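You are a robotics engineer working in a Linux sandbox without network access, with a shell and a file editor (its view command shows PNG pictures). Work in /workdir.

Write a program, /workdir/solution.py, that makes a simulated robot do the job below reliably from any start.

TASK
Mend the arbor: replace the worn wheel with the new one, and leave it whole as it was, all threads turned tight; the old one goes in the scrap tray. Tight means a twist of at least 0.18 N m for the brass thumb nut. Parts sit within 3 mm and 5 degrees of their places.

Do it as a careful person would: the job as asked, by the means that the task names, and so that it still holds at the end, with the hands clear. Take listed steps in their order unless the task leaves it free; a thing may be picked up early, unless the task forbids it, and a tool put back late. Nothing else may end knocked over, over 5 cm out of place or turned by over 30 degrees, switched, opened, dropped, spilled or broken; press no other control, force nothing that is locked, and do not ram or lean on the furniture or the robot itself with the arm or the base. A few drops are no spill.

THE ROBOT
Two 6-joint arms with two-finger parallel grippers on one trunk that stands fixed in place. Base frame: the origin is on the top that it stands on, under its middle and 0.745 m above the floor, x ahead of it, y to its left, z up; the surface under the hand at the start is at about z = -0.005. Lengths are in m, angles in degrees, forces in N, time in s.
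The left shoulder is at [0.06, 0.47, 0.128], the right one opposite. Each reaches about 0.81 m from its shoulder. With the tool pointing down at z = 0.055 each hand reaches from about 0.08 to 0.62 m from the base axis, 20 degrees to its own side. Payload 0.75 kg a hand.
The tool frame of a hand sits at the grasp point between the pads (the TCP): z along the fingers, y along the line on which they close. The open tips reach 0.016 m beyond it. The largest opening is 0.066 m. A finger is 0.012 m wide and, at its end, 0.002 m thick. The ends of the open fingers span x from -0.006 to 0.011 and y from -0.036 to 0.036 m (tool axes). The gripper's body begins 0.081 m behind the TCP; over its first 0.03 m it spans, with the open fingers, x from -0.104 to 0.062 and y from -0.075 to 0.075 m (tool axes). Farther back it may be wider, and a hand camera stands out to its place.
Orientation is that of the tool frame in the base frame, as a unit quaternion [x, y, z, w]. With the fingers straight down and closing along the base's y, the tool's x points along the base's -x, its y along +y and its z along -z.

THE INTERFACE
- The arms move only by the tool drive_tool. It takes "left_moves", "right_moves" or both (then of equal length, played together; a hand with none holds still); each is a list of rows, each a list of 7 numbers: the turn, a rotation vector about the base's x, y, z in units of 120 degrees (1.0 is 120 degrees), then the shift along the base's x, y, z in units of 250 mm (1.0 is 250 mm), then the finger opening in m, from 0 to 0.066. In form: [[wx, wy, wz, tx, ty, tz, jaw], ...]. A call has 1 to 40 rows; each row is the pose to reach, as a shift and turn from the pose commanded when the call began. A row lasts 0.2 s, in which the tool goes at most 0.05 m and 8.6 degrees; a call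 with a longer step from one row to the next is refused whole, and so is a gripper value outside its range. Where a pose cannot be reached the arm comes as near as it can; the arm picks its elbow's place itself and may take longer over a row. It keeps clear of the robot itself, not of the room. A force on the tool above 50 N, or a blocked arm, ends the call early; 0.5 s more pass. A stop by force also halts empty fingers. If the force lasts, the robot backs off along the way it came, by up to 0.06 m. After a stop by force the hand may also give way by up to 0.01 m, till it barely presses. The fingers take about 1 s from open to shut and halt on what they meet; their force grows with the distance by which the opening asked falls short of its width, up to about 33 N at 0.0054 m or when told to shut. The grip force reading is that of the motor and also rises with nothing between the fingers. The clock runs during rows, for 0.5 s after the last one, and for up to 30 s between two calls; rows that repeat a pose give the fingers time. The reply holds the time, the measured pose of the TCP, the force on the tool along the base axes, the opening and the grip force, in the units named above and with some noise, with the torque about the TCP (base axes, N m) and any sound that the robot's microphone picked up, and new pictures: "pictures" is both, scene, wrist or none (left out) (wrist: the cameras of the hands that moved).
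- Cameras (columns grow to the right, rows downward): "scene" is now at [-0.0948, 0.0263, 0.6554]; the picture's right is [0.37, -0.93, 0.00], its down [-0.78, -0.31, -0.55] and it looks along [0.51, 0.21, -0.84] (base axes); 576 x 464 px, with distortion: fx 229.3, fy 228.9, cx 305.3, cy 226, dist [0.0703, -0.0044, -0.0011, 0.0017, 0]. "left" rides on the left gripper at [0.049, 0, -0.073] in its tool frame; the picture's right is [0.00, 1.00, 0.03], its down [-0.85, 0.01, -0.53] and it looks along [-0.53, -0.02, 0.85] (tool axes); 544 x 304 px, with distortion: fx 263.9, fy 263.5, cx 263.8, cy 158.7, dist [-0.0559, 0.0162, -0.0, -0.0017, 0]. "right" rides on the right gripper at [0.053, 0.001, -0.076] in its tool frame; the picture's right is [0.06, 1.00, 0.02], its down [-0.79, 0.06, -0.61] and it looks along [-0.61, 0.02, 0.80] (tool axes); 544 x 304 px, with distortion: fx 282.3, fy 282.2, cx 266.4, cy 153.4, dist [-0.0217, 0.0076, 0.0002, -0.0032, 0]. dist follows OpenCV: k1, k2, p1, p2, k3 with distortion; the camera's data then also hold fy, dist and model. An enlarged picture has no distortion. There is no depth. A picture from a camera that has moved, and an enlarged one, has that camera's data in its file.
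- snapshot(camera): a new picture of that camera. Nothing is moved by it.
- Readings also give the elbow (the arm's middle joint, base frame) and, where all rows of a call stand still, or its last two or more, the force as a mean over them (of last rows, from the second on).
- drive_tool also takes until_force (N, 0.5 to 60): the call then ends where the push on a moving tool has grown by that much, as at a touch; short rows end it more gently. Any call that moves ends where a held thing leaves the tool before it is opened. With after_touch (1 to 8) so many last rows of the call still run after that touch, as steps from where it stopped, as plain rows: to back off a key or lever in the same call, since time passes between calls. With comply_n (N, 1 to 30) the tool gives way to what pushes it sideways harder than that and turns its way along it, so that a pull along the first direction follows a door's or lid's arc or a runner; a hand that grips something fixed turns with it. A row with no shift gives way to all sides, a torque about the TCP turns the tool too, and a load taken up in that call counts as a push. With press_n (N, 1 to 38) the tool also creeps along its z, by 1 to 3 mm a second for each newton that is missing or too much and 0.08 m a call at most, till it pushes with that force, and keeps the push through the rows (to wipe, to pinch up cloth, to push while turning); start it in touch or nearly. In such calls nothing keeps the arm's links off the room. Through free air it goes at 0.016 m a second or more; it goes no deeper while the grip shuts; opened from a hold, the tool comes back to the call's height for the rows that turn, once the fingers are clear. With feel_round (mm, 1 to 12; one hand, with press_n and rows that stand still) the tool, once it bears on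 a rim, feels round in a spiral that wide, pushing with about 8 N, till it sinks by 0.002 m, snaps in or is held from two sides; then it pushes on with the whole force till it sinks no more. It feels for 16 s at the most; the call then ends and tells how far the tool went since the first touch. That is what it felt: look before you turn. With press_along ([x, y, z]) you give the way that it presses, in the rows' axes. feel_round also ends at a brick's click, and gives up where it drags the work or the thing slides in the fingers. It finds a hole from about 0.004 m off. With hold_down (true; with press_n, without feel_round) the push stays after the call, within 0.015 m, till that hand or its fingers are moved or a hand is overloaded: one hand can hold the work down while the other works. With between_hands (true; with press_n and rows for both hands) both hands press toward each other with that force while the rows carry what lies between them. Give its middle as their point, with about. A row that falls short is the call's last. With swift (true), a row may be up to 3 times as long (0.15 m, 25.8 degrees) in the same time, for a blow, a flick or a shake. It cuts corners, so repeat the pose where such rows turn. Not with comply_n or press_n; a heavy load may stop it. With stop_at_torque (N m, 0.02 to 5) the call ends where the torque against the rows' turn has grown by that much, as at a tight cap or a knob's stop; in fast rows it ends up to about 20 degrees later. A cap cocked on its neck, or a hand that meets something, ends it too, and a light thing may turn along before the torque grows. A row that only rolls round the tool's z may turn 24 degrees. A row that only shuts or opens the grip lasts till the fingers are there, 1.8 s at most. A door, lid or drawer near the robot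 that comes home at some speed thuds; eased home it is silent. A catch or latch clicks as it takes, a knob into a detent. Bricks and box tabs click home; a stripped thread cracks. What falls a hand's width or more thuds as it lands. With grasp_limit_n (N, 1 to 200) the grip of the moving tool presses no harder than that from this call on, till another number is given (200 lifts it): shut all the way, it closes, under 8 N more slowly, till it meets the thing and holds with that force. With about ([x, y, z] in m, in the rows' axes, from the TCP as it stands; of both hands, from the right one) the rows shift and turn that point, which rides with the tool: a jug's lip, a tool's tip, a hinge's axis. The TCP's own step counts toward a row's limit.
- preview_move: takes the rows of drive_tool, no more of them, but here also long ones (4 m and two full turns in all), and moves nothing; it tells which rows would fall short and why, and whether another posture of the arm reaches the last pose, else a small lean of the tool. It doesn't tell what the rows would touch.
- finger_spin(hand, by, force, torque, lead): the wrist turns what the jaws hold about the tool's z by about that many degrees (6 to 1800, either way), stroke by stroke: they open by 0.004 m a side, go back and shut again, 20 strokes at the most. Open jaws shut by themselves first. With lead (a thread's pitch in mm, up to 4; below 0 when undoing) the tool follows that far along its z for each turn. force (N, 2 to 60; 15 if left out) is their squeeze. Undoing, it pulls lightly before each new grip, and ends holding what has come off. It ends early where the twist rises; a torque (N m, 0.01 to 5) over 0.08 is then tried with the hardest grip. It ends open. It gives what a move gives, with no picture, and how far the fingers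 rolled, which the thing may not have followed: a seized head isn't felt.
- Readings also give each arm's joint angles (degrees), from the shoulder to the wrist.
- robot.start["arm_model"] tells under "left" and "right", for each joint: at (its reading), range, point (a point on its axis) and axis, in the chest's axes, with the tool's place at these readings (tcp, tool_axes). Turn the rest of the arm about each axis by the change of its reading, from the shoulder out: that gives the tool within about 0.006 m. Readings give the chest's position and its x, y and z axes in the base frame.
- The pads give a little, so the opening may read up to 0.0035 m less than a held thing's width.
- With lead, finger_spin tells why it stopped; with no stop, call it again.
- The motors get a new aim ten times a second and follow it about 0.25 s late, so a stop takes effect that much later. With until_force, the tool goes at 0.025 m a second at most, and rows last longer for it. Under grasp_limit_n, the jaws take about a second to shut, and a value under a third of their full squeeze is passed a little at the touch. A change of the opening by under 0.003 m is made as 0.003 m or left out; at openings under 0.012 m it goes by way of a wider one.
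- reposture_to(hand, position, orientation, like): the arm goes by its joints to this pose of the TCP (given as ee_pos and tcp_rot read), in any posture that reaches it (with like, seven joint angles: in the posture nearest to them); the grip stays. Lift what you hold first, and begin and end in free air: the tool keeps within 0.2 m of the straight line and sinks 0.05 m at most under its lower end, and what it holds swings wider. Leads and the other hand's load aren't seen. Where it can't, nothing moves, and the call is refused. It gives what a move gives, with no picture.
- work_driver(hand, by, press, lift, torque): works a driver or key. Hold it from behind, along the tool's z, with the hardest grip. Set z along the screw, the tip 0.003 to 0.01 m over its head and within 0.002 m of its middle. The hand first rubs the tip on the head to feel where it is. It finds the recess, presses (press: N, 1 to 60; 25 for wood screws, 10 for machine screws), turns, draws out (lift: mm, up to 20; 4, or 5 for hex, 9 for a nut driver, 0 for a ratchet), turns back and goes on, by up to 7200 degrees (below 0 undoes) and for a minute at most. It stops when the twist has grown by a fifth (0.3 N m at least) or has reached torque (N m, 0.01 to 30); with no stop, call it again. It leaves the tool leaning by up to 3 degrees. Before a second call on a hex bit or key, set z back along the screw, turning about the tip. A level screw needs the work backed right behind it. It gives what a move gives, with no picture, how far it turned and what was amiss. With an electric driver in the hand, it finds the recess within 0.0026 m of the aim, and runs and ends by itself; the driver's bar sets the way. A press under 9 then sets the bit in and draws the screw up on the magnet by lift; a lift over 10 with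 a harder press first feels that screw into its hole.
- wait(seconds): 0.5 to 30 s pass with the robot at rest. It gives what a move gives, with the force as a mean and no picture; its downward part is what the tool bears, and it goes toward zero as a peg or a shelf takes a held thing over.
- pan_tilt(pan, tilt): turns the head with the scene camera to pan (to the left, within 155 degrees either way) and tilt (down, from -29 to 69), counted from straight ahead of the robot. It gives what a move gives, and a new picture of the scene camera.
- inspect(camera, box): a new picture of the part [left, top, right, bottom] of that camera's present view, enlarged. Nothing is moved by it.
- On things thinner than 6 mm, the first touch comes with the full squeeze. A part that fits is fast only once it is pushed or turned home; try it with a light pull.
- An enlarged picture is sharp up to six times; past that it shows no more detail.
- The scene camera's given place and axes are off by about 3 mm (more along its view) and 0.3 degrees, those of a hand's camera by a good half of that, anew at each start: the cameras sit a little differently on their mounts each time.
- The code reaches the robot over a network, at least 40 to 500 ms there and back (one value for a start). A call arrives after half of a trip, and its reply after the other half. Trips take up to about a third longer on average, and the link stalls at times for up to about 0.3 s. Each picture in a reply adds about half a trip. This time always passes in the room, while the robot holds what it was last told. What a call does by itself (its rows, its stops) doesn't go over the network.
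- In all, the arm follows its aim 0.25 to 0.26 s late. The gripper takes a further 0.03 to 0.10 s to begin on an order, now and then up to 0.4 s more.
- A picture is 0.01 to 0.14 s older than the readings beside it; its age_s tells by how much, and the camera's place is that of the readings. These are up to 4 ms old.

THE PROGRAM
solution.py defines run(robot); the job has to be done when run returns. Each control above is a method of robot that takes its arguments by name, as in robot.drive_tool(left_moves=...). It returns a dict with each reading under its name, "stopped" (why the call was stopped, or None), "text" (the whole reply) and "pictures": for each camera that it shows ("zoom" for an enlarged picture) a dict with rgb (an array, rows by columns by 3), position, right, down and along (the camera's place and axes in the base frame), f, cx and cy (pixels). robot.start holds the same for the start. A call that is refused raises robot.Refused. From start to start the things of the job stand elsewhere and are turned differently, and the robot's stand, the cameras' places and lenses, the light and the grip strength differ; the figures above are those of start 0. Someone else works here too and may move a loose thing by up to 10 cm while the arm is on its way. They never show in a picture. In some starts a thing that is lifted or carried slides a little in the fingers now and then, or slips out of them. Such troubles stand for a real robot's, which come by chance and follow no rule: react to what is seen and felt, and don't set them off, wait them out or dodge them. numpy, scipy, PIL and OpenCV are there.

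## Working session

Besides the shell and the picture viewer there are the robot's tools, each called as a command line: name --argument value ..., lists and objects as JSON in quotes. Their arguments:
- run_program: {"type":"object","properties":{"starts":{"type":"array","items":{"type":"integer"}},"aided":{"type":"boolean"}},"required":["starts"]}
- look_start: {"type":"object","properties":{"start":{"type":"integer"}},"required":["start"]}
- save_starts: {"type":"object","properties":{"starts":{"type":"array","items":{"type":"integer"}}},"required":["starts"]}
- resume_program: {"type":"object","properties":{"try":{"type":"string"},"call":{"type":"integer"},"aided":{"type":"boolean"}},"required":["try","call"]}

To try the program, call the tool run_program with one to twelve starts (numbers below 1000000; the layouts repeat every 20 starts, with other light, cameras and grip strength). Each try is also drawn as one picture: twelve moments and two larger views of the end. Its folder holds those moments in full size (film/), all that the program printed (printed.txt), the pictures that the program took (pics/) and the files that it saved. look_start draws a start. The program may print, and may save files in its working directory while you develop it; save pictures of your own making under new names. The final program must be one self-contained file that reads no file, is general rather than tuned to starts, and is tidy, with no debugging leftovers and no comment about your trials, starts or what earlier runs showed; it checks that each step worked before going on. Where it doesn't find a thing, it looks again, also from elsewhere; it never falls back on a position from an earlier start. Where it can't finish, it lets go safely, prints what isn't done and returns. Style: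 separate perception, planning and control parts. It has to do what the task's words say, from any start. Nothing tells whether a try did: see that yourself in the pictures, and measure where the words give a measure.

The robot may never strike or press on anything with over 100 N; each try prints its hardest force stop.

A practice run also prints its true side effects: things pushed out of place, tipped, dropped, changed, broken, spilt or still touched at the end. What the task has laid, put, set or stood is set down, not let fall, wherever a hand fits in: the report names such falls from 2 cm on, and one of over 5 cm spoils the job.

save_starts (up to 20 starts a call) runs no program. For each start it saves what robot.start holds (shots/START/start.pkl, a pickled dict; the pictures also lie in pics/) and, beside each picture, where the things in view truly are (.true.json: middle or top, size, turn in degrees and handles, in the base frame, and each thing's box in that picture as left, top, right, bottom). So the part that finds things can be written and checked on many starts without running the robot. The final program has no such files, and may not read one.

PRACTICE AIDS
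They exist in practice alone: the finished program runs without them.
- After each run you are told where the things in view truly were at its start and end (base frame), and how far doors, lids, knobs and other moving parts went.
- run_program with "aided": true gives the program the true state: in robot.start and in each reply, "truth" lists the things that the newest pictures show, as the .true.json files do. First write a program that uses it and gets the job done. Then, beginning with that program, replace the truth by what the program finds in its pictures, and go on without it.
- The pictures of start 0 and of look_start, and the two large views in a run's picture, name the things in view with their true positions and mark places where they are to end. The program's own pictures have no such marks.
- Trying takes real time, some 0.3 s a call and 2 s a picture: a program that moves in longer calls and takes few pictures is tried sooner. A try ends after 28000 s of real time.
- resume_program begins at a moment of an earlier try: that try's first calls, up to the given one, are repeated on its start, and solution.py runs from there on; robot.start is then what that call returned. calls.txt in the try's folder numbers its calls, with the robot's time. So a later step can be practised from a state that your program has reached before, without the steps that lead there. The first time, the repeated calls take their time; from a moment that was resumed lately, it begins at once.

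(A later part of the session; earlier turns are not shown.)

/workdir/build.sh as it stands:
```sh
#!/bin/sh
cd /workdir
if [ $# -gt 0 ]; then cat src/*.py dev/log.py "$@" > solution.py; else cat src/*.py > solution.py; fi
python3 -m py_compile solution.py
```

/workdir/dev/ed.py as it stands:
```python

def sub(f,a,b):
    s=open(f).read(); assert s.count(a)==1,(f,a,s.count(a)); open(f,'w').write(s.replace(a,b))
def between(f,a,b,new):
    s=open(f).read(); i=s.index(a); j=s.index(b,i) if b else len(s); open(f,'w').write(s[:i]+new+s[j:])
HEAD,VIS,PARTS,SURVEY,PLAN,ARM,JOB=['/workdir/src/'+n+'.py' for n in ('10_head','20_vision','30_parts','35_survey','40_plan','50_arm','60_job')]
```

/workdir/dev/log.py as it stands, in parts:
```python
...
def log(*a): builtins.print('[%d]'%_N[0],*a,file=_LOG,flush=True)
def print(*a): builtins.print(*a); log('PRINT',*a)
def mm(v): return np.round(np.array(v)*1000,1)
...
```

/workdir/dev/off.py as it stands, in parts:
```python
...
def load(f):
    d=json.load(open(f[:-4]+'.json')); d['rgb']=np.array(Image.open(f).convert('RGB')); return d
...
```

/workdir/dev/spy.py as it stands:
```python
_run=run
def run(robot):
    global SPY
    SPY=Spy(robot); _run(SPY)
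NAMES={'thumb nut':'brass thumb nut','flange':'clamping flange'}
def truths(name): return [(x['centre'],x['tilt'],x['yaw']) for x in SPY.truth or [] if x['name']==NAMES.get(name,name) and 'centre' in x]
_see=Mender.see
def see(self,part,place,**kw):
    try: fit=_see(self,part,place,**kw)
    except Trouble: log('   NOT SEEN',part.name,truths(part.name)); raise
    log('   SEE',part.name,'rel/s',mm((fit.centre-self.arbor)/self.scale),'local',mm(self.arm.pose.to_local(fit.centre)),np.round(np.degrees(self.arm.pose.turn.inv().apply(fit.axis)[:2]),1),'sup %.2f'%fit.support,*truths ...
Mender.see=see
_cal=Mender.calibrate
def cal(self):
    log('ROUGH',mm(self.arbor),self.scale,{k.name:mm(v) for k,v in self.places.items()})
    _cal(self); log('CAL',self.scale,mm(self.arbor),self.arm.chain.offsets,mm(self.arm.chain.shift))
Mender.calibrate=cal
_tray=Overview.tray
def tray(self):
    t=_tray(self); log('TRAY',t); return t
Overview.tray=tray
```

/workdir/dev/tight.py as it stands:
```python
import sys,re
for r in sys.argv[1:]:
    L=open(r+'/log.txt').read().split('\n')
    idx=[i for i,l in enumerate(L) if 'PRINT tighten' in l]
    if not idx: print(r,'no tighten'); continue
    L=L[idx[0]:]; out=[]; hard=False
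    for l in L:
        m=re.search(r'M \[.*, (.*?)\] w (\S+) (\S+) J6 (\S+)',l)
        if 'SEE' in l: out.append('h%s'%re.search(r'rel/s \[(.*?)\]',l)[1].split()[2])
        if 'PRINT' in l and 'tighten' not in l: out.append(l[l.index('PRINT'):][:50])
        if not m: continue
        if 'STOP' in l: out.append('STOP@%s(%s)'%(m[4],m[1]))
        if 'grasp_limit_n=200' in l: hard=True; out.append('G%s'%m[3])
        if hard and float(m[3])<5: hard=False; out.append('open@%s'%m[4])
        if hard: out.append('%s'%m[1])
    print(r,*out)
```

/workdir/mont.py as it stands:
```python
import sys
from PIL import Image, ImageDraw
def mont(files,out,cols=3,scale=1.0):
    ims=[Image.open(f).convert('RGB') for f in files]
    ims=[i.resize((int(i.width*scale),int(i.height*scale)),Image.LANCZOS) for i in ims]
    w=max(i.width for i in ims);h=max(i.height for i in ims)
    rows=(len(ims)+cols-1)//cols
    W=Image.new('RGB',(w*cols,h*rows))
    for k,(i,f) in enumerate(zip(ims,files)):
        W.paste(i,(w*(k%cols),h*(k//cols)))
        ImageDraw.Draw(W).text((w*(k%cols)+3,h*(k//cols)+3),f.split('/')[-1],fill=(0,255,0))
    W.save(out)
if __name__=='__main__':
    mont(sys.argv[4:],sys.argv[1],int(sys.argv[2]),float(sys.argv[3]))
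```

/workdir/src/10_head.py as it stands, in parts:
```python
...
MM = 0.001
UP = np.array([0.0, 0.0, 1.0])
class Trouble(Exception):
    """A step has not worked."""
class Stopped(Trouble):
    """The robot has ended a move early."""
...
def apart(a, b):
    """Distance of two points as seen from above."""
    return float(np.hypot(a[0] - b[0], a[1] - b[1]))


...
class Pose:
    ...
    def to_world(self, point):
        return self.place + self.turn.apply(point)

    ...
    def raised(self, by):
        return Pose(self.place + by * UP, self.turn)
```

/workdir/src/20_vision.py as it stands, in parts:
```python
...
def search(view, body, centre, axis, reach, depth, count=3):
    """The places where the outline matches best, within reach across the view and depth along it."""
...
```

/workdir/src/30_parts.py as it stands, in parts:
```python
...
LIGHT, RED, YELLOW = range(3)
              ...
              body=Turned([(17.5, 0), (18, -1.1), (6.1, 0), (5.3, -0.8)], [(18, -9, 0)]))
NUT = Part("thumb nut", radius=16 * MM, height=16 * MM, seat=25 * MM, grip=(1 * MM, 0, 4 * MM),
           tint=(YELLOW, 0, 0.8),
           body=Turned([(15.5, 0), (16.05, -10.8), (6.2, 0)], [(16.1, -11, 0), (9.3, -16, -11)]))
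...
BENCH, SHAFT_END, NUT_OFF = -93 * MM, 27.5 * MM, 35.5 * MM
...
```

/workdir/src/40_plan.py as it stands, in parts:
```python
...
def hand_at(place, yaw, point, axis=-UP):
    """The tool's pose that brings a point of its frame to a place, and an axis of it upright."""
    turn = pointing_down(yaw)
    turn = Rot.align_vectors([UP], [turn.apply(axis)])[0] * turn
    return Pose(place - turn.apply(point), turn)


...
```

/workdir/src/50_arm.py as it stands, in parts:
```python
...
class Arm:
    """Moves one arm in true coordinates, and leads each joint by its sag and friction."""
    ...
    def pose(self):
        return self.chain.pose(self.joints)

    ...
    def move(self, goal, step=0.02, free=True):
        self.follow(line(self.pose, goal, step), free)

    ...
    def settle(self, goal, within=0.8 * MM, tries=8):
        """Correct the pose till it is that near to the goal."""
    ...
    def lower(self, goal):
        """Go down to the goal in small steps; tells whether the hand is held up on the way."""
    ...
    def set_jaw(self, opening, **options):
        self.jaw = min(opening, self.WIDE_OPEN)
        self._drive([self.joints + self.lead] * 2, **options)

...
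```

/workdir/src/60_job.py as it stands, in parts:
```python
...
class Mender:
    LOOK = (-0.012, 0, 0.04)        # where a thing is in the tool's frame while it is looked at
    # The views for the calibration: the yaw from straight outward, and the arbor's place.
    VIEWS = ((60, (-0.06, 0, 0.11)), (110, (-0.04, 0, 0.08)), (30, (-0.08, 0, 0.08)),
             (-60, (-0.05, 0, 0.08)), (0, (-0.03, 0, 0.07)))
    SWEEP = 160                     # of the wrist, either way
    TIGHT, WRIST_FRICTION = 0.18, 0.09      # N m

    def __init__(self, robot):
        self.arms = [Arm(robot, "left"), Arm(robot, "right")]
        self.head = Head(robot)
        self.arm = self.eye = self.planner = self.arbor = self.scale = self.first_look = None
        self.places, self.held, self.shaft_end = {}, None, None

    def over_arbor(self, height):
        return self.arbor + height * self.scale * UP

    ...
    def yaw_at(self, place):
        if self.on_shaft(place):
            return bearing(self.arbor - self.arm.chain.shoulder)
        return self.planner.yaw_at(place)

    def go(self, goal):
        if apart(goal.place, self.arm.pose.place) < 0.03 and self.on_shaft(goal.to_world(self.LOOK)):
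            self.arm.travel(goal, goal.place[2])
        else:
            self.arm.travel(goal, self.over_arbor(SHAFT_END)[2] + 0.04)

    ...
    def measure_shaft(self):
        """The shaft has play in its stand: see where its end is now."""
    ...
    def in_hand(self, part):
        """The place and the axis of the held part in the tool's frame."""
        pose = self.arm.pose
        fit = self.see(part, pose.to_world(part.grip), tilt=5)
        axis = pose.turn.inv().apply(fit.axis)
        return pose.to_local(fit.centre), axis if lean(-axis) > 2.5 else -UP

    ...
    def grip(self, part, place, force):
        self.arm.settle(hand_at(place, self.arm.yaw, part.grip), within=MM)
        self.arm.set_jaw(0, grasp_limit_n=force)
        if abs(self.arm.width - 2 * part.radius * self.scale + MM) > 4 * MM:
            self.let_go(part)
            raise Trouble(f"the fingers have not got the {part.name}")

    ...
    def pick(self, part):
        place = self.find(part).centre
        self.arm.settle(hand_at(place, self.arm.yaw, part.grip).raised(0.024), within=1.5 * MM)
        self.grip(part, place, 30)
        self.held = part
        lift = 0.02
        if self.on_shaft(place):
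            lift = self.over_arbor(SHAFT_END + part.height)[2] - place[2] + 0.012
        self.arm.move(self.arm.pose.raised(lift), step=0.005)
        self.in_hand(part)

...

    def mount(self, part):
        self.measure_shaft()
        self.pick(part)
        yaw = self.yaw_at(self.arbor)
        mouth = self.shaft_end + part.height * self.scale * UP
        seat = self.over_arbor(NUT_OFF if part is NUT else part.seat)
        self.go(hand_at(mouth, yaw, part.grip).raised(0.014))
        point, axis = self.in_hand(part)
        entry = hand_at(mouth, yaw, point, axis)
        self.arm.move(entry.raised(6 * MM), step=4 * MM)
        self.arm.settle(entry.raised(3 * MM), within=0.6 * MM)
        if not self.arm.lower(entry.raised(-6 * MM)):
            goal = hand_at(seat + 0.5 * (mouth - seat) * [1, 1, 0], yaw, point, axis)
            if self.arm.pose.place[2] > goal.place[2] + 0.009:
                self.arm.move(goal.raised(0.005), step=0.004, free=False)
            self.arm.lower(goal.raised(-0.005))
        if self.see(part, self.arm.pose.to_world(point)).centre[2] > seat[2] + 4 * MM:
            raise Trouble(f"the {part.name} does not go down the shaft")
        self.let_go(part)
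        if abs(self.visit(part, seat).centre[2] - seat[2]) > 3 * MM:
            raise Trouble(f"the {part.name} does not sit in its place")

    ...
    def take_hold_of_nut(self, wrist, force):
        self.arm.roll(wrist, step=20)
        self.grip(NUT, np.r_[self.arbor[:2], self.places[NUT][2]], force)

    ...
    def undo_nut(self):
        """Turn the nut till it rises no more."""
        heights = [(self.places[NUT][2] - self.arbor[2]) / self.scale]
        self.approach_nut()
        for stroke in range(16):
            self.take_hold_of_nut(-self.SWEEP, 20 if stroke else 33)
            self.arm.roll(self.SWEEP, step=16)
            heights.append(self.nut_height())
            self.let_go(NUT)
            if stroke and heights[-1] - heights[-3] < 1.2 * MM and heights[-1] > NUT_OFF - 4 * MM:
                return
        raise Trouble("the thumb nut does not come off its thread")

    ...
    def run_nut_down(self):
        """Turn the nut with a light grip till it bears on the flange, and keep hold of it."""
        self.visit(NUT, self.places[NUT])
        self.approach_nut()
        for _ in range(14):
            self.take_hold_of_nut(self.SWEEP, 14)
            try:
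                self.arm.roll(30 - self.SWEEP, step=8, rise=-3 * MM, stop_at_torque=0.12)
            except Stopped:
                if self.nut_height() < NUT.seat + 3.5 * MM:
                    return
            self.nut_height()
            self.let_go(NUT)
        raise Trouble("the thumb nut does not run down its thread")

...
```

```bash
cd /workdir && python3 - <<'E'
exec(open('/workdir/dev/ed.py').read())
sub(PARTS,"grip=(1 * MM, 0, 4 * MM)","grip=(2.5 * MM, 0, 4 * MM)")
sub(JOB,"self.take_hold_of_nut(-self.SWEEP, 20 if stroke else 33)","self.take_hold_of_nut(-self.SWEEP, self.FIRM)")
sub(JOB,"self.take_hold_of_nut(self.SWEEP, 14)","self.take_hold_of_nut(self.SWEEP, self.LIGHT)")
sub(JOB,"stop_at_torque=0.12","stop_at_torque=0.09")
sub(JOB,"self.grip(part, place, 30)","self.grip(part, place, self.FIRM)")
sub(JOB,"grasp_limit_n=200","grasp_limit_n=self.FIRM")
sub(JOB,"    TIGHT, WRIST","    FIRM, LIGHT = 40, 20            # N, of the grip\n    TIGHT, WRIST")
between(JOB,"    def mount(","        if self.see(part, self.arm.pose.to_world(point))",'''    def enter(self, part, entry):
        """Get the held part's bore over the end of the shaft, which it touches in that pose."""
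        self.arm.move(entry.raised(7 * MM), step=4 * MM)
        for _ in range(4):
            self.arm.settle(entry.raised(4 * MM), within=0.6 * MM)
            held_up = self.arm.lower(entry.raised(-5 * MM))
            if not held_up or part is NUT and self.arm.pose.place[2] < entry.place[2] - 3 * MM:
                return
        raise Trouble(f"the {part.name} does not go onto the shaft")

    def mount(self, part):
        self.measure_shaft()
        self.pick(part)
        yaw = self.yaw_at(self.arbor)
        mouth = self.shaft_end + part.height * self.scale * UP
        seat = self.over_arbor(NUT_OFF if part is NUT else part.seat)
        self.go(hand_at(mouth, yaw, part.grip).raised(0.018))
        point, axis = self.in_hand(part)
        self.enter(part, hand_at(mouth, yaw, point, axis))
        goal = hand_at(seat + 0.5 * (mouth - seat) * [1, 1, 0], yaw, point, axis)
        if self.arm.pose.place[2] > goal.place[2] + 0.009:
            self.arm.move(goal.raised(0.005), step=0.004, free=False)
        self.arm.lower(goal.raised(-0.005))
''')
E
sed -i 's/grasp_limit_n=200/grasp_limit_n=40/' dev/tight.py
cat > dev/drop.py <<'E'
# dev: let go of parts in mid carry, and mislay parts
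DROPS={'thumb nut':[0],'flange':[0],'felt wheel':[0],'worn wheel':[0],'new wheel':[0]}
_COUNT={}; _M=[None]; _RNG=np.random.default_rng()
_init=Mender.__init__
def init(self,robot): _init(self,robot); _M[0]=self
Mender.__init__=init
_follow2=Arm.follow
def follow2(self,poses,free=True):
    m=_M[0]
    if m.held and apart(poses[0].place,poses[-1].place)>0.04:
        k=_COUNT[m.held.name]=_COUNT.get(m.held.name,-1)+1
        if k in DROPS.get(m.held.name,[]):
            n=_RNG.integers(1,len(poses)); _follow2(self,poses[:n],free)
            log('DROP',m.held.name,mm(self.pose.place))
            self.set_jaw(self.width+0.005); self.set_jaw(0); raise Stopped('dropped')
    return _follow2(self,poses,free)
Arm.follow=follow2
E
./build.sh dev/spy.py dev/drop.py
```

```text
(no output)
```

run_program --starts '[72,73,75,76]' --aided true

```text
start 72: the program ran to its end; ended at 281 s after 212 calls; force stops 1, the hardest at 56 N; side effects: arbor flange1 was dropped, not set down; picture: runs/022_start72/film.png
truly, at the start (base frame, m): new wheel middle [0.205, 0.268, 0.007], turned 169.0 degrees; felt wheel middle [0.304, 0.125, 0.077], turned -99.0 degrees; clamping flange middle [0.304, 0.125, 0.09], turned -99.0 degrees; brass thumb nut middle [0.304, 0.125, 0.105], turned -112.0 degrees; worn wheel middle [0.304, 0.125, 0.06], turned -99.0 degrees; scrap tray top [0.419, 0.323, 0.003], turned 80.0 degrees; brass bell middle [0.384, -0.47, 0.018], turned -144.0 degrees; gear shifter middle [0.25, -0.425, 0.006], turned -99.0 degrees; blue bar end middle [0.169, -0.36, 0.01], turned -67.0 degrees; lock ring middle [0.228, -0.33, 0.004], turned -98.0 degrees; arbor shaft middle [0.304, 0.125, 0.058], turned -99.0 degrees; brake lever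 middle [0.404, -0.286, 0.05], turned -106.0 degrees; handlebar leaflet middle [0.555, -0.339, 0.138], turned -99.0 degrees; scrap tray middle [0.419, 0.323, 0.012], turned -100.0 degrees; lock ring middle [0.293, -0.264, 0.004], turned -85.0 degrees; vee block middle [0.279, 0.631, 0.016], turned -67.0 degrees
truly, at the end (base frame, m): 
find the things
calibrate the arm
take off the thumb nut
  dropped; trying again
take off the flange
  dropped; trying again
  stopped in row 6 (left hand): the force on the tool passed its limit at 56 N (the readings are from after the stop); the commanded pose is now the measured one; trying again
  the hand has met something; trying again
Stopped: the hand has met something. Not done: take off the flange; take off the felt wheel; put the worn wheel in the scrap tray; fit the new wheel; fit the felt wheel; fit the flange; fit the thumb nut; tighten the thumb nut; take the hand clear.

start 73: the program ran to its end; ended at 347 s after 309 calls; force stops 0; side effects: arbor felt was dropped, not set down; picture: runs/022_start73/film.png
truly, at the start (base frame, m): new wheel middle [0.11, 0.144, 0.003], turned -152.0 degrees; felt wheel middle [0.24, 0.105, 0.074], turned -80.0 degrees; clamping flange middle [0.24, 0.105, 0.087], turned -80.0 degrees; brass thumb nut middle [0.24, 0.105, 0.102], turned -22.0 degrees; worn wheel middle [0.24, 0.105, 0.057], turned -80.0 degrees; scrap tray top [0.229, 0.279, -0.001], turned -5.0 degrees; gear shifter middle [0.31, -0.469, 0.001], turned -129.0 degrees; blue bar end middle [0.285, -0.352, 0.006], turned -98.0 degrees; lock ring middle [0.339, -0.375, 0.0], turned -84.0 degrees; arbor leaflet middle [0.496, 0.313, 0.137], turned -85.0 degrees; brass bell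 middle [0.477, -0.418, 0.013], turned -36.0 degrees; brake lever middle [0.406, -0.273, 0.044], turned -120.0 degrees; scrap tray middle [0.229, 0.279, 0.008], turned 175.0 degrees; lock ring middle [0.356, -0.222, 0.0], turned -124.0 degrees
truly, at the end (base frame, m): 
find the things
calibrate the arm
take off the thumb nut
  dropped; trying again
  the thumb nut is not where it should be; trying again
take off the flange
  dropped; trying again
take off the felt wheel
  dropped; trying again
  the felt wheel is not to be seen; trying again
  the felt wheel is not to be seen; trying again
Stopped: the felt wheel is not to be seen. Not done: take off the felt wheel; put the worn wheel in the scrap tray; fit the new wheel; fit the felt wheel; fit the flange; fit the thumb nut; tighten the thumb nut; take the hand clear.

start 75: the program ran to its end; ended at 783 s after 632 calls; force stops 0; side effects: none; picture: runs/022_start75/film.png
truly, at the start (base frame, m): new wheel middle [0.164, 0.136, 0.001], turned 116.0 degrees; felt wheel middle [0.288, 0.123, 0.076], turned -86.0 degrees; clamping flange middle [0.288, 0.123, 0.089], turned -86.0 degrees; brass thumb nut middle [0.288, 0.123, 0.102], turned -86.0 degrees; worn wheel middle [0.288, 0.123, 0.058], turned -86.0 degrees; scrap tray top [0.28, 0.314, -0.004], turned 96.0 degrees; gear shifter middle [0.353, -0.482, -0.001], turned -46.0 degrees; brass bell middle [0.386, -0.394, 0.011], turned -70.0 degrees; blue bar end middle [0.228, -0.381, 0.004], turned -71.0 degrees; lock ring middle [0.299, -0.335, -0.003], turned -140.0 degrees; scrap tray middle [0.28, 0.314, 0.005], turned -84.0 degrees; brake lever middle [0.451, -0.306, 0.043], turned -143.0 degrees; arbor leaflet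 middle [0.583, 0.278, 0.131], turned -83.0 degrees; vee block middle [0.158, 0.624, 0.011], turned -129.0 degrees; lock ring middle [0.309, -0.225, -0.003], turned -44.0 degrees; spacer pillar middle [0.07, 0.646, 0.019], turned -82.0 degrees
truly, at the end (base frame, m): new wheel middle [0.288, 0.123, 0.058], turned 152.0 degrees; felt wheel middle [0.288, 0.122, 0.076], turned -90.0 degrees; clamping flange middle [0.288, 0.123, 0.089], turned -102.0 degrees; brass thumb nut middle [0.288, 0.123, 0.102], turned 151.0 degrees; worn wheel middle [0.28, 0.311, 0.005], turned -147.0 degrees; scrap tray top [0.28, 0.314, -0.004], turned 96.0 degrees; scrap tray middle [0.28, 0.314, 0.005], turned -84.0 degrees; gear shifter middle [0.353, -0.482, -0.001], turned -46.0 degrees; brass bell middle [0.386, -0.394, 0.011], turned -70.0 degrees; blue bar end middle [0.228, -0.381, 0.004], turned -71.0 degrees; lock ring middle [0.299, -0.335, -0.003], turned -140.0 degrees; arbor shaft middle [0.288, 0.123, 0.055], turned -88.0 degrees; brake lever middle [0.451, -0.306, 0.043], turned -143.0 degrees; lock ring middle [0.309, -0.225, -0.003], turned -44.0 degrees; arbor leaflet middle [0.583, 0.278, 0.131], turned -83.0 degrees; vee block middle [0.158, 0.624, 0.011], turned -129.0 degrees
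find the things
calibrate the arm
take off the thumb nut
  dropped; trying again
take off the flange
  dropped; trying again
  the hand has met something; trying again
take off the felt wheel
  dropped; trying again
put the worn wheel in the scrap tray
  dropped; trying again
fit the new wheel
  dropped; trying again
fit the felt wheel
fit the flange
fit the thumb nut
tighten the thumb nut
  with a twist of 0.40 N m
take the hand clear
The arbor is mended.

start 76: the program ran to its end; ended at 839 s after 641 calls; force stops 0; side effects: arbor worn was dropped, not set down; picture: runs/022_start76/film.png
truly, at the start (base frame, m): new wheel middle [0.184, 0.153, 0.009], turned 93.0 degrees; felt wheel middle [0.279, 0.147, 0.087], turned -83.0 degrees; clamping flange middle [0.279, 0.147, 0.101], turned -83.0 degrees; brass thumb nut middle [0.279, 0.147, 0.117], turned 45.0 degrees; worn wheel middle [0.279, 0.147, 0.068], turned -83.0 degrees; scrap tray top [0.323, 0.315, 0.003], turned 95.0 degrees; scrap tray middle [0.323, 0.315, 0.013], turned -85.0 degrees; gear shifter middle [0.398, -0.448, 0.006], turned -40.0 degrees; blue bar end middle [0.238, -0.351, 0.01], turned -71.0 degrees; brass bell middle [0.476, -0.419, 0.018], turned -93.0 degrees; lock ring middle [0.341, -0.307, 0.004], turned -96.0 degrees; arbor leaflet middle [0.569, 0.307, 0.134], turned -77.0 degrees; vee block middle [0.148, 0.655, 0.018], turned -83.0 degrees; lock ring middle [0.408, -0.233, 0.004], turned -114.0 degrees; brake lever middle [0.468, -0.183, 0.049], turned -121.0 degrees
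truly, at the end (base frame, m): new wheel middle [0.28, 0.147, 0.068], turned 155.0 degrees; felt wheel middle [0.28, 0.147, 0.087], turned 95.0 degrees; clamping flange middle [0.28, 0.147, 0.101], turned -102.0 degrees; brass thumb nut middle [0.279, 0.147, 0.115], turned 172.0 degrees; worn wheel middle [0.328, 0.315, 0.013], turned -71.0 degrees; scrap tray top [0.323, 0.315, 0.003], turned 95.0 degrees; scrap tray middle [0.323, 0.315, 0.013], turned -85.0 degrees; gear shifter middle [0.398, -0.448, 0.006], turned -40.0 degrees; arbor shaft middle [0.279, 0.147, 0.065], turned -84.0 degrees; blue bar end middle [0.238, -0.351, 0.01], turned -71.0 degrees; brass bell middle [0.476, -0.419, 0.018], turned -93.0 degrees; lock ring middle [0.341, -0.307, 0.004], turned -96.0 degrees; arbor leaflet middle [0.569, 0.307, 0.134], turned -77.0 degrees; lock ring middle [0.408, -0.233, 0.004], turned -114.0 degrees; brake lever middle [0.468, -0.183, 0.049], turned -121.0 degrees; vee block middle [0.148, 0.655, 0.018], turned -83.0 degrees
find the things
calibrate the arm
take off the thumb nut
  dropped; trying again
take off the flange
  dropped; trying again
take off the felt wheel
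  dropped; trying again
put the worn wheel in the scrap tray
  dropped; trying again
fit the new wheel
  dropped; trying again
fit the felt wheel
fit the flange
fit the thumb nut
tighten the thumb nut
  with a twist of 0.44 N m
take the hand clear
The arbor is mended.
```

```bash
cd /workdir && for r in runs/022_*; do echo $r; grep -E "DROP|SEE|PRINT  |sound|thud" $r/log.txt | awk '/DROP/{n=6} n>0{print; n--}' | sed -E 's/local \[[^]]*\] \[[^]]*\]//; s/ d [0-9]+ .*J6//' | cut -c1-170; done
```

```text
runs/022_start72
[117] DROP thumb nut [314.3 202.2 149.7]
[118]   -0.2  heard: thud
[119] PRINT   dropped; trying again
[122]    NOT SEEN thumb nut [([0.366, 0.234, 0.006], 180, -90.0)]
[124]    NOT SEEN thumb nut [([0.366, 0.234, 0.006], 180, -90.0)]
[132]    SEE thumb nut rel/s [ 66.3 119.  -80.8]  sup 0.77 ([0.366, 0.234, 0.006], 180, -90.0) ([0.303, 0.124, 0.058], 0, -99.0)
[173] DROP flange [309.4 174.9 150.2]
[174]   1.9  heard: thud
[175] PRINT   dropped; trying again
[179]    NOT SEEN flange [([0.303, 0.124, 0.09], 0, -99.0)]
[181]    NOT SEEN flange [([0.303, 0.124, 0.09], 0, -99.0)]
[190]    SEE flange rel/s [  6.9  67.9 -83. ]  sup 0.84 ([0.303, 0.124, 0.09], 0, -99.0) ([0.303, 0.124, 0.058], 0, -99.0)
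runs/022_start73
[103] DROP thumb nut [222.2  13.1 148.6]
[104]   -54.2  heard: thud
[105] PRINT   dropped; trying again
[108]    NOT SEEN thumb nut [([0.221, 0.012, 0.002], 0, -18.0)]
[110]    NOT SEEN thumb nut [([0.221, 0.012, 0.002], 0, -18.0)]
[118]    NOT SEEN thumb nut [([0.177, 0.06, 0.002], 0, -20.0)]
[174] DROP flange [231.7  55.7 150.5]
[175]   -27.8  heard: thud
[176] PRINT   dropped; trying again
[180]    NOT SEEN flange [([0.251, -0.039, -0.001], 180, 166.0)]
[182]    NOT SEEN flange [([0.251, -0.039, -0.001], 180, 166.0)]
[191]    SEE flange rel/s [  11.5 -154.9  -83.9]  sup 0.85 ([0.251, -0.039, -0.001], 180, 166.0) ([0.24, 0.106, 0.054], 1, -80.0)
[231] DROP felt wheel [132.3 115.5 153.8]
[232]   28.7  heard: thud
[233] PRINT   dropped; trying again
[237]    NOT SEEN felt wheel [([0.24, 0.105, 0.13], 0, -81.0)]
[239]    NOT SEEN felt wheel [([0.24, 0.105, 0.13], 0, -81.0)]
[258] PRINT   the felt wheel is not to be seen; trying again
runs/022_start75
[119] DROP thumb nut [270.9  39.1 154.6]
[120]   -36.2  heard: thud
[121] PRINT   dropped; trying again
[124]    NOT SEEN thumb nut [([0.106, 0.051, 0.0], 0, -98.0)]
[126]    NOT SEEN thumb nut [([0.106, 0.051, 0.0], 0, -98.0)]
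[134]    SEE thumb nut rel/s [-185.8  -72.1  -76.5]  sup 0.92 ([0.106, 0.051, 0.0], 0, -98.0) ([0.288, 0.122, 0.055], 0, -86.0)
[177] DROP flange [287.9 109.  155.4]
[179] PRINT   dropped; trying again
[182]    NOT SEEN flange [([0.291, 0.054, -0.003], 0, -89.0)]
[184]    NOT SEEN flange [([0.291, 0.054, -0.003], 0, -89.0)]
[193]    SEE flange rel/s [  1.3 -69.1 -83.9]  sup 0.79 ([0.291, 0.054, -0.003], 0, -89.0) ([0.288, 0.123, 0.055], 0, -86.0)
[203] PRINT   the hand has met something; trying again
[250] DROP felt wheel [182.4 208.8 156. ]
[251]   -0.2  heard: thud
[252] PRINT   dropped; trying again
[256]    NOT SEEN felt wheel [([0.181, 0.212, 0.001], 0, -97.0)]
[258]    NOT SEEN felt wheel [([0.181, 0.212, 0.001], 0, -97.0)]
[267]    SEE felt wheel rel/s [-110.3   91.   -75.5]  sup 0.93 ([0.181, 0.212, 0.001], 0, -97.0) ([0.288, 0.123, 0.055], 0, -86.0)
[306] DROP worn wheel [296.8 230.1 157.3]
[307]   0.3  heard: thud
[308] PRINT   dropped; trying again
[316]    NOT SEEN worn wheel [([0.273, 0.206, 0.001], 0, -147.0)]
[318]    NOT SEEN worn wheel [([0.273, 0.206, 0.001], 0, -147.0)]
[327]    SEE worn wheel rel/s [-16.3  84.6 -76.4]  sup 0.96 ([0.273, 0.206, 0.001], 0, -147.0) ([0.288, 0.123, 0.055], 0, -86.0)
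[367] DROP new wheel [239.4 119.3 155.4]
[368]   7.1  heard: thud
[369] PRINT   dropped; trying again
[377]    NOT SEEN new wheel [([0.224, 0.121, 0.001], 0, 174.0)]
[381]    NOT SEEN new wheel [([0.224, 0.121, 0.001], 0, 174.0)]
[390]    SEE new wheel rel/s [-65.7  -1.7 -75.8]  sup 0.97 ([0.224, 0.121, 0.001], 0, 174.0) ([0.288, 0.123, 0.055], 0, -86.0)
runs/022_start76
[105] DROP thumb nut [290.9 131.4 165.1]
[106]   3.1  heard: thud
[107] PRINT   dropped; trying again
[110]    NOT SEEN thumb nut [([0.344, 0.047, 0.008], 0, 143.0)]
[112]    NOT SEEN thumb nut [([0.344, 0.047, 0.008], 0, 143.0)]
[120]    SEE thumb nut rel/s [ 61.1 -96.9 -76.9]  sup 0.85 ([0.344, 0.047, 0.008], 0, 143.0) ([0.279, 0.147, 0.065], 0, -83.0)
[167] DROP flange [326.5  90.1 163.8]
[168]   20.2  heard: thud
[169] PRINT   dropped; trying again
[173]    NOT SEEN flange [([0.332, 0.089, 0.004], 0, -51.0)]
[175]    NOT SEEN flange [([0.332, 0.089, 0.004], 0, -51.0)]
[184]    SEE flange rel/s [ 50.  -56.2 -84.4]  sup 0.89 ([0.332, 0.089, 0.004], 0, -51.0) ([0.28, 0.147, 0.065], 0, -83.0)
[228] DROP felt wheel [291.3 138.2 166. ]
[229]   2.2  heard: thud
[230] PRINT   dropped; trying again
[233]    NOT SEEN felt wheel [([0.346, 0.098, 0.009], 180, 154.0)]
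[235]    NOT SEEN felt wheel [([0.346, 0.098, 0.009], 180, 154.0)]
[244]    SEE felt wheel rel/s [ 62.9 -47.6 -76.2]  sup 0.97 ([0.346, 0.098, 0.009], 180, 154.0) ([0.279, 0.147, 0.065], 0, -83.0)
[289] DROP worn wheel [329.  292.3 164.1]
[290]   -11.5  heard: thud
[291] PRINT   dropped; trying again
[299]    NOT SEEN worn wheel [([0.338, 0.298, 0.013], 0, -72.0)]
[301]    NOT SEEN worn wheel [([0.338, 0.298, 0.013], 0, -72.0)]
[318]    SEE worn wheel rel/s [ 53.9 147.4 -72.7]  sup 1.00 ([0.338, 0.298, 0.013], 0, -72.0) ([0.279, 0.147, 0.065], 0, -83.0)
[360] DROP new wheel [265.4 146.7 162.2]
[361]   -12.6  heard: thud
[362] PRINT   dropped; trying again
[369]    NOT SEEN new wheel [([0.157, 0.144, 0.009], 0, 165.0)]
[373]    NOT SEEN new wheel [([0.157, 0.144, 0.009], 0, 165.0)]
[382]    SEE new wheel rel/s [-120.3   -2.6  -74.8]  sup 0.98 ([0.157, 0.144, 0.009], 0, 165.0) ([0.279, 0.147, 0.065], 0, -83.0)
```

```bash
cd /workdir && ls runs/022_start72/pics | grep png | tail -22 | tr '\n' ' '; echo; ls runs/022_start73/pics | grep png | tail -52 | head -14 | tr '\n' ' '; echo; grep -n "^\[190\]" -A48 runs/022_start72/log.txt | cut -c1-170 | head -40; grep -E "^\[(132|190)\] fit" runs/022_start72/log.txt;  grep -E "^\[(118|237)\] fit" runs/022_start73/log.txt; grep "^\[20[0-3]\]" runs/022_start75/log.txt | cut -c1-170
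```

```text
138_zoom.png 139_scene.png 146_zoom.png 149_zoom.png 153_scene.png 154_zoom.png 157_zoom.png 162_zoom.png 168_zoom.png 169_scene.png 173_zoom.png 185_zoom.png 190_zoom.png 198_zoom.png 199_scene.png 207_zoom.png 209_zoom.png 215_scene.png 216_zoom.png 219_zoom.png 228_zoom.png 234_zoom.png 
261_scene.png 269_zoom.png 271_zoom.png 277_scene.png 278_zoom.png 279_zoom.png 280_zoom.png 281_zoom.png 282_scene.png 283_zoom.png 284_zoom.png 285_zoom.png 286_zoom.png 287_scene.png 
296:[190] fit 32 at [305.  183.2   4.2] off [-1.   2.3  0.9] tilt [ 0.01 -0.01] sup 0.84
297:[190]    SEE flange rel/s [  6.9  67.9 -83. ] local [-8.1 -2.  40.1] [-0.1  0.1] sup 0.84 ([0.303, 0.124, 0.09], 0, -99.0) ([0.303, 0.124, 0.058], 0, -99.0)
298-[191]   d 4 t 254.0 [308.8 182.3  43.2] F [-6.1, 9.2, 6.2] M [-0.43, 0.0, -0.29] w 0.0525 0.4 J6 -6.3 
299-[191]      goal [306.  181.5  37.2] err [-1.4  0.5 -0.4] [ 0.3  0.2 -0.6]
300-[192]   d 1 t 255.0 [308.7 182.2  43.2] F [-5.9, 8.9, 6.3] M [-0.42, -0.02, -0.37] w 0.0525 0.1 J6 -6.3 
301-[192]      goal [306.  181.5  37.2] err [-1.5  0.4 -0.4] [ 0.3  0.2 -0.6]
302-[193]   d 1 t 255.9 [308.8 182.1  43.2] F [-7.7, 10.6, 7.7] M [-0.56, -0.04, -0.59] w 0.0528 1.2 J6 -6.3 
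303-[193]      goal [306.  181.5  37.2] err [-1.5  0.3 -0.4] [ 0.1  0.2 -0.4]
304-[194]   d 6 t 258.0 [309.  182.6  40.7] F [-1.9, 2.0, 2.1] M [-0.2, 0.0, -0.1] w 0.0525 0.5 J6 -7.5 STOP stopped in row 6 (left hand): the force on the tool passed it
305-[194] PRINT   stopped in row 6 (left hand): the force on the tool passed its limit at 56 N (the readings are from after the stop); the commanded pose is now the measu
306-[195]   d 6 t 259.9 [306.8 184.5 151.1] F [0.5, 1.1, -1.6] M [-0.05, -0.02, -0.03] w 0.0525 0.1 J6 -7.0  stops so far: 1, the hardest at 56 N
307-[195]      goal [304.6 182.2 146.1] err [ 0.1  0.9 -2.2] [ 0.1 -0.2  0.4]
308-[196]   d 1 t 260.8 [300.8 195.  154.8] F [4.3, -3.6, -0.5] M [-0.02, -0.01, -0.07] w 0.0525 0.1 J6 -6.2  stops so far: 1, the hardest at 56 N
309-[196]      goal [299.  193.6 146.1] err [-0.1  0.1  1.6] [-0.  -0.1 -0.2]
310-[197]   d 6 t 262.7 [302.8 193.8  51.6] F [0.5, -0.2, 2.6] M [0.08, 0.04, -0.07] w 0.0525 0.0 J6 -6.0  stops so far: 1, the hardest at 56 N
311-[197]      goal [299.  193.6  44.2] err [-0.3 -0.1  1. ] [0.1 0.3 0.3]
312-[198] fit 33 at [304.8 183.2   4.5] off [-0.2 -0.   0.4] tilt [ 0.02 -0.01] sup 0.83
313-[198]    SEE flange rel/s [  6.7  67.9 -82.6] local [-12.2   0.2  40.6] [ 0.2 -0.2] sup 0.83 ([0.303, 0.124, 0.09], 0, -99.0) ([0.303, 0.124, 0.058], 0, -99.0)
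314-[199]   d 4 t 264.5 [309.7 183.8  43.6] F [-5.1, 8.1, 3.9] M [-0.45, 0.0, -0.17] w 0.0525 0.1 J6 -5.3  stops so far: 1, the hardest at 56 N
315-[199]      goal [305.8 181.4  37.5] err [-0.4  2.  -0.3] [-0.  -0.1  0.1]
316-[200]   d 1 t 265.4 [309.6 183.6  43.9] F [-8.1, 11.9, 7.1] M [-0.79, -0.06, -0.3] w 0.0525 0.1 J6 -5.6  stops so far: 1, the hardest at 56 N
317-[200]      goal [305.8 181.4  37.5] err [-0.5  1.8 -0. ] [ 0.5  0.2 -0.2]
318-[200] PRINT   the hand has met something; trying again
319-[201]   d 6 t 267.3 [308.  181.7 151.3] F [0.2, -0.4, -2.3] M [-0.06, -0.03, 0.0] w 0.0525 0.1 J6 -5.2  stops so far: 1, the hardest at 56 N
320-[201]      goal [305.4 183.2 146.1] err [ 0.5 -3.  -2. ] [-0.6 -0.4  0.3]
321-[202]   d 1 t 268.3 [299.2 192.4 155.4] F [3.7, -4.9, 1.0] M [0.07, 0.03, 0.06] w 0.0525 0.0 J6 -6.0  stops so far: 1, the hardest at 56 N
322-[202]      goal [298.8 193.6 146.1] err [-1.5 -2.4  2.1] [-0.1  0.1 -0.2]
323-[203]   d 6 t 270.2 [303.9 193.9  50.4] F [0.1, -0.3, 1.7] M [0.03, 0.06, 0.0] w 0.0525 0.1 J6 -6.6  stops so far: 1, the hardest at 56 N
324-[203]      goal [298.8 193.6  44.5] err [ 1.   0.  -0.5] [-0.1  0.2 -0.2]
325-[204] fit 34 at [304.8 183.    4.3] off [ 0.  -0.2 -0.3] tilt [ 0.02 -0.01] sup 0.83
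326-[204]    SEE flange rel/s [  6.7  67.7 -82.9] local [-11.7  -0.8  39.7] [-0.  -0.2] sup 0.83 ([0.303, 0.124, 0.09], 0, -99.0) ([0.303, 0.124, 0.058], 0, -99.0)
327-[205]   d 4 t 272.0 [310.7 184.2  43.5] F [-5.2, 8.3, 3.9] M [-0.45, -0.07, -0.19] w 0.0528 0.0 J6 -6.2  stops so far: 1, the hardest at 56 N
328-[205]      goal [305.8 181.2  37.3] err [ 0.6  2.6 -0.2] [ 0.4  0.3 -0.1]
329-[206]   d 1 t 272.9 [310.9 183.6  43.7] F [0.9, 1.7, 1.0] M [-0.27, 0.08, -0.23] w 0.0525 0.0 J6 -6.2  stops so far: 1, the hardest at 56 N
330-[206]      goal [305.8 181.2  37.3] err [0.8 1.9 0. ] [ 0.3  0.1 -0.2]
331-[207]   d 1 t 273.8 [310.4 183.4  43.9] F [-0.3, 5.0, 3.0] M [-0.54, 0.0, -0.39] w 0.0525 0.1 J6 -5.5  stops so far: 1, the hardest at 56 N
332-[207]      goal [305.8 181.2  37.3] err [0.3 1.7 0.2] [ 0.3 -0.1  0.2]
333-[208]   d 1 t 274.7 [309.9 183.2  43.6] F [-7.1, 12.9, 7.9] M [-0.62, 0.03, -0.39] w 0.0525 0.0 J6 -5.5  stops so far: 1, the hardest at 56 N
334-[208]      goal [305.8 181.2  37.3] err [-0.2  1.5 -0. ] [ 0.2 -0.2  0.2]
335-[209]   d 6 t 276.6 [306.2 179.1 150.6] F [0.0, -0.2, -3.1] M [-0.03, 0.01, 0.0] w 0.0525 0.1 J6 -5.4  stops so far: 1, the hardest at 56 N
[132] fit 22 at [359.8 230.3   6.2] off [ 2.4  2.9 -3.5] tilt [-0.03 -0.  ] sup 0.77
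[190] fit 32 at [305.  183.2   4.2] off [-1.   2.3  0.9] tilt [ 0.01 -0.01] sup 0.84
[118] fit 22 at [244.7   3.8  12.7] off [ 20.8 -11.1   1.8] tilt [0. 0.] sup 0.15
[237] fit 42 at [242.  107.6  65.1] off [  0.9  -0.7 -17.7] tilt [-0.03  0.01] sup 0.85
[200]   d 1 t 250.5 [290.9  49.5  14.2] F [-2.9, 0.0, 11.6] M [0.49, -0.02, 0.2] w 0.0554 0.1 J6 13.9 
[200]      goal [290.8  50.8  11.6] err [-1.1 -0.4  1.5] [ 0.   0.1 -0.2]
[201]   d 1 t 251.2 [290.8  49.6  14.2] F [-4.2, 1.6, 14.7] M [0.58, -0.05, 0.21] w 0.0554 0.1 J6 13.9 
[201]      goal [290.8  50.8  11.6] err [-1.2 -0.3  1.5] [-0.1  0.1 -0.2]
[202]   d 1 t 252.0 [291.   49.5  14.2] F [-5.0, 4.5, 13.6] M [0.48, -0.02, 0.15] w 0.0551 0.0 J6 14.1 
[202]      goal [290.8  50.8  11.6] err [-1.  -0.4  1.5] [-0.2  0.   0. ]
[203]   d 1 t 252.8 [291.   49.5  14.2] F [-10.5, 9.8, 14.0] M [0.35, -0.22, 0.3] w 0.0551 0.0 J6 14.2 
[203]      goal [290.8  50.8  11.6] err [-1.  -0.4  1.5] [-0.1  0.1  0.1]
[203] PRINT   the hand has met something; trying again
```

```bash
cd /workdir && python3 mont.py pics/m.png 3 0.9 runs/022_start72/fit022.jpg runs/022_start72/fit024.jpg runs/022_start72/fit032.jpg runs/022_start72/pics/216_zoom.png runs/022_start73/fit022.jpg runs/022_start73/fit042.jpg runs/022_start72/pics/215_scene.png runs/022_start73/pics/277_scene.png runs/022_start75/pics/001_scene.png
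```

```text
(no output)
```

View /workdir/pics/m.png

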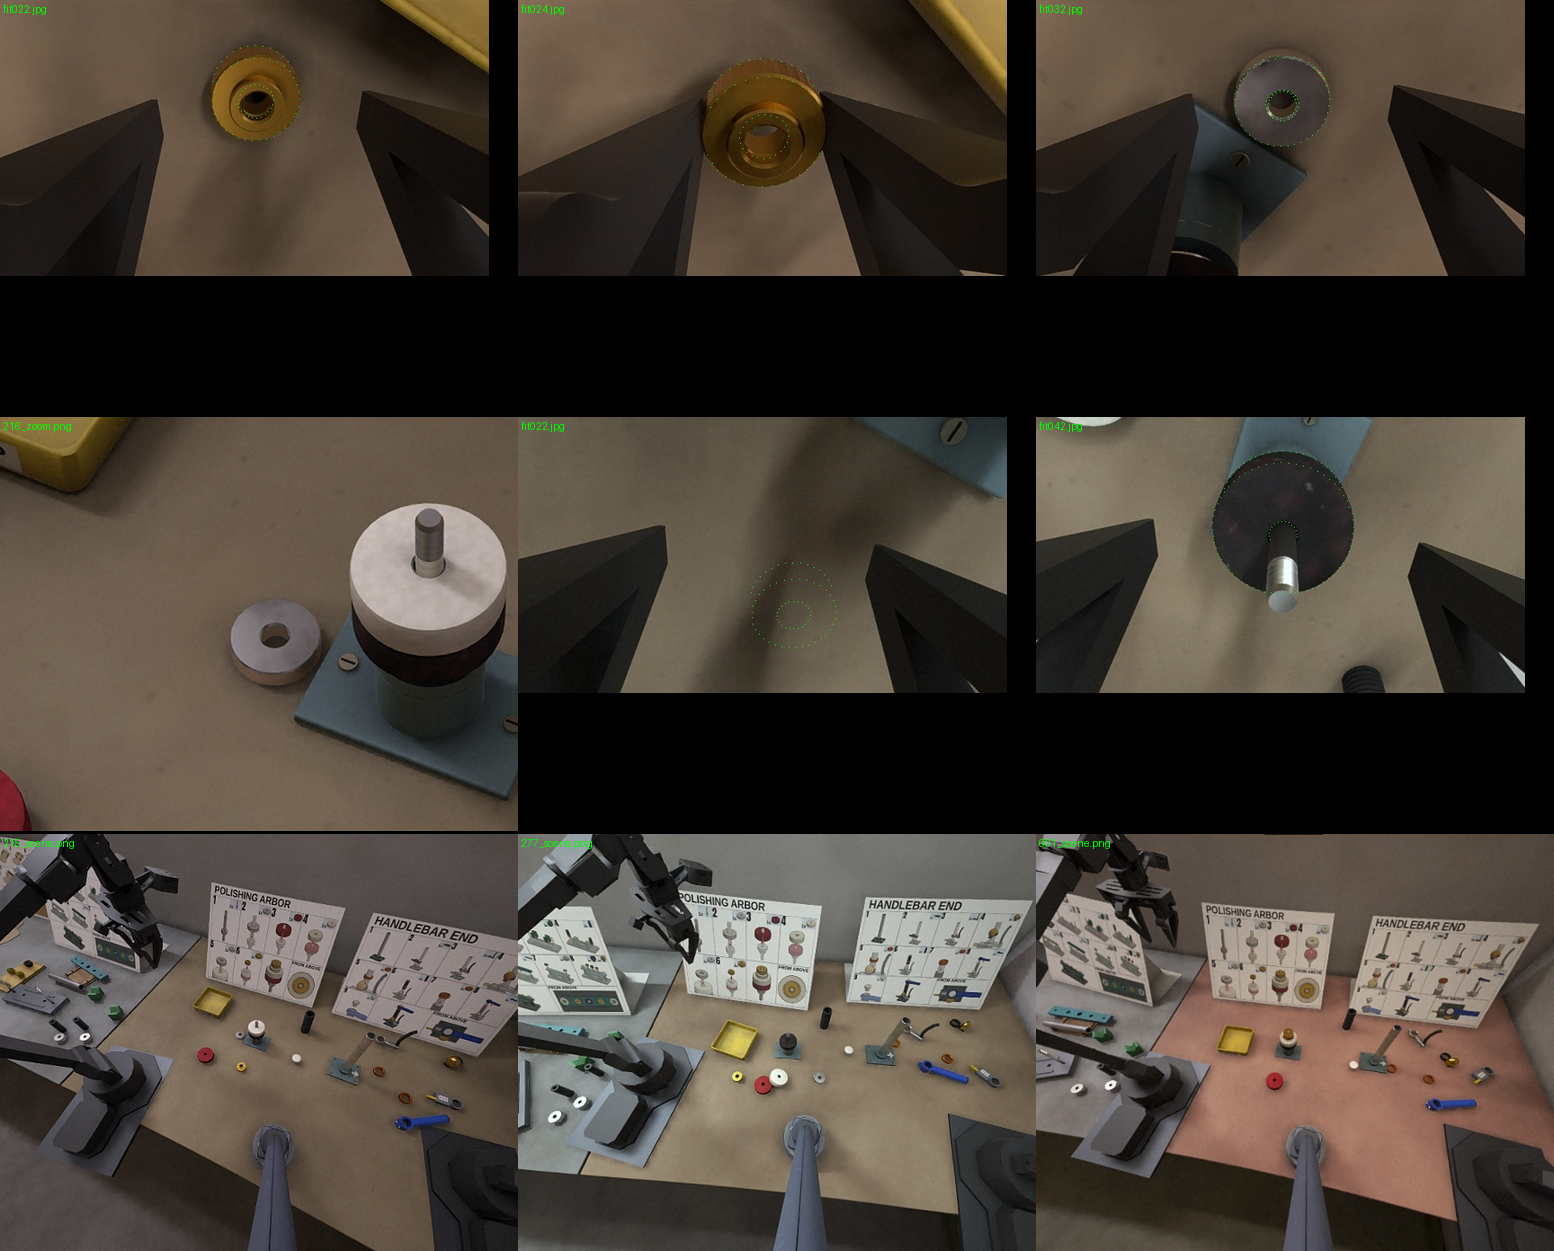

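```bash
cd /workdir && cat > dev/slides.py <<'E'
import sys,re,json,numpy as np
for r in sys.argv[1:]:
    n=int(r.split('start')[1].strip('/')); out=[]; prev=None; first=None; worst={}
    T={x['name']:x for x in json.load(open(f'/workdir/shots/{n%20}/pics/000_scene.true.json'))['things'] if 'centre' in x}
    for l in open(r+'/log.txt'):
        if 'grasp_limit' in l: prev=None
        if 'NOT SEEN' in l: out.append(l.strip()[:40])
        m=re.search(r'SEE (.*?) rel.*local \[(.*?)\] \[(.*?)\] sup (\S+)',l)
        if not m: continue
        p=np.array(m[2].split(),float); a=np.array(m[3].split(),float)
        worst[m[1][:4]]=min(worst.get(m[1][:4],1),float(m[4]))
        if m[1]=='new wheel' and first is None:
            t=re.search(r'\(\[(.*?)\]',l); first=np.round(1000*(np.array(t[1].split(','),float)-T['new wheel']['centre'])) if t else '-'
        if p[2]<18:
            if prev is not None and (np.linalg.norm(p-prev[0])>1 or np.linalg.norm(a-prev[1])>2): out.append('%s %s %s %s'%(l[:5],m[1],np.round(p-prev[0],1),np.round(a-prev[1],1)))
            prev=p,a
    print(r[5:],'moved',first,worst,*out)
E
python3 dev/slides.py runs/018_* runs/02[01]_*
```

```text
018_start1 moved [0. 0. 0.] {'thum': 0.85, 'flan': 0.64, 'felt': 0.92, 'worn': 0.87, 'new ': 0.88} [289] flange [-0.4 -0.6  1.1] [-1.3 -0.1]
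018_start6 moved [0. 0. 0.] {'thum': 0.81, 'flan': 0.69, 'felt': 0.94, 'worn': 0.84, 'new ': 0.91} [143] flange [-0.2  0.  -0.6] [-2.6  0. ] [295] flange [-0.3 -0.4 -0.7] [-2.9 -0.2]
020_start60 moved [0. 0. 0.] {'thum': 0.83, 'flan': 0.77, 'felt': 0.86, 'worn': 0.8, 'new ': 0.83}
020_start62 moved [0. 0. 0.] {'thum': 0.83, 'flan': 0.74, 'felt': 0.93, 'worn': 0.83, 'new ': 0.9} [288] flange [0.  0.  1.1] [-0.5  0. ]
020_start63 moved [0. 0. 0.] {'thum': 0.81, 'flan': 0.72, 'felt': 0.93, 'worn': 0.8, 'new ': 0.89}
020_start68 moved [0. 0. 0.] {'thum': 0.82, 'flan': 0.82, 'felt': 0.89, 'worn': 0.85, 'new ': 0.89} [158] flange [-0.7  0.2  3.6] [-2.5  0.7]
021_start64 moved [0. 0. 0.] {'thum': 0.85, 'flan': 0.78, 'felt': 0.92, 'worn': 0.88, 'new ': 0.9} [155] felt wheel [-0.4  0.1  1.3] [-1.6  0.2]
021_start65 moved [0. 0. 0.] {'thum': 0.81, 'flan': 0.75, 'felt': 0.92, 'worn': 0.85, 'new ': 0.9}
021_start67 moved [0. 0. 0.] {'thum': 0.83, 'flan': 0.76, 'felt': 0.82, 'worn': 0.83, 'new ': 0.83}
021_start69 moved [0. 0. 0.] {'thum': 0.85, 'flan': 0.82, 'felt': 0.91, 'worn': 0.85, 'new ': 0.89} [234] new wheel [ 0.2 -0.2  4.2] [-0.2 -0.6]
021_start70 moved [0. 0. 0.] {'thum': 0.82, 'flan': 0.77, 'felt': 0.89, 'worn': 0.85, 'new ': 0.87}
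021_start71 moved [0. 0. 0.] {'thum': 0.84, 'flan': 0.75, 'felt': 0.91, 'worn': 0.85, 'new ': 0.84}
021_start74 moved [0. 0. 0.] {'thum': 0.81, 'flan': 0.74, 'felt': 0.92, 'worn': 0.85, 'new ': 0.87} [200] felt wheel [0.1 0.  5.2] [-1.   0.4]
021_start79 moved [0. 0. 0.] {'thum': 0.76, 'flan': 0.76, 'felt': 0.89, 'worn': 0.83, 'new ': 0.85}
```

```bash
cd /workdir
./build.sh dev/spy.py
```

```text
(no output)
```

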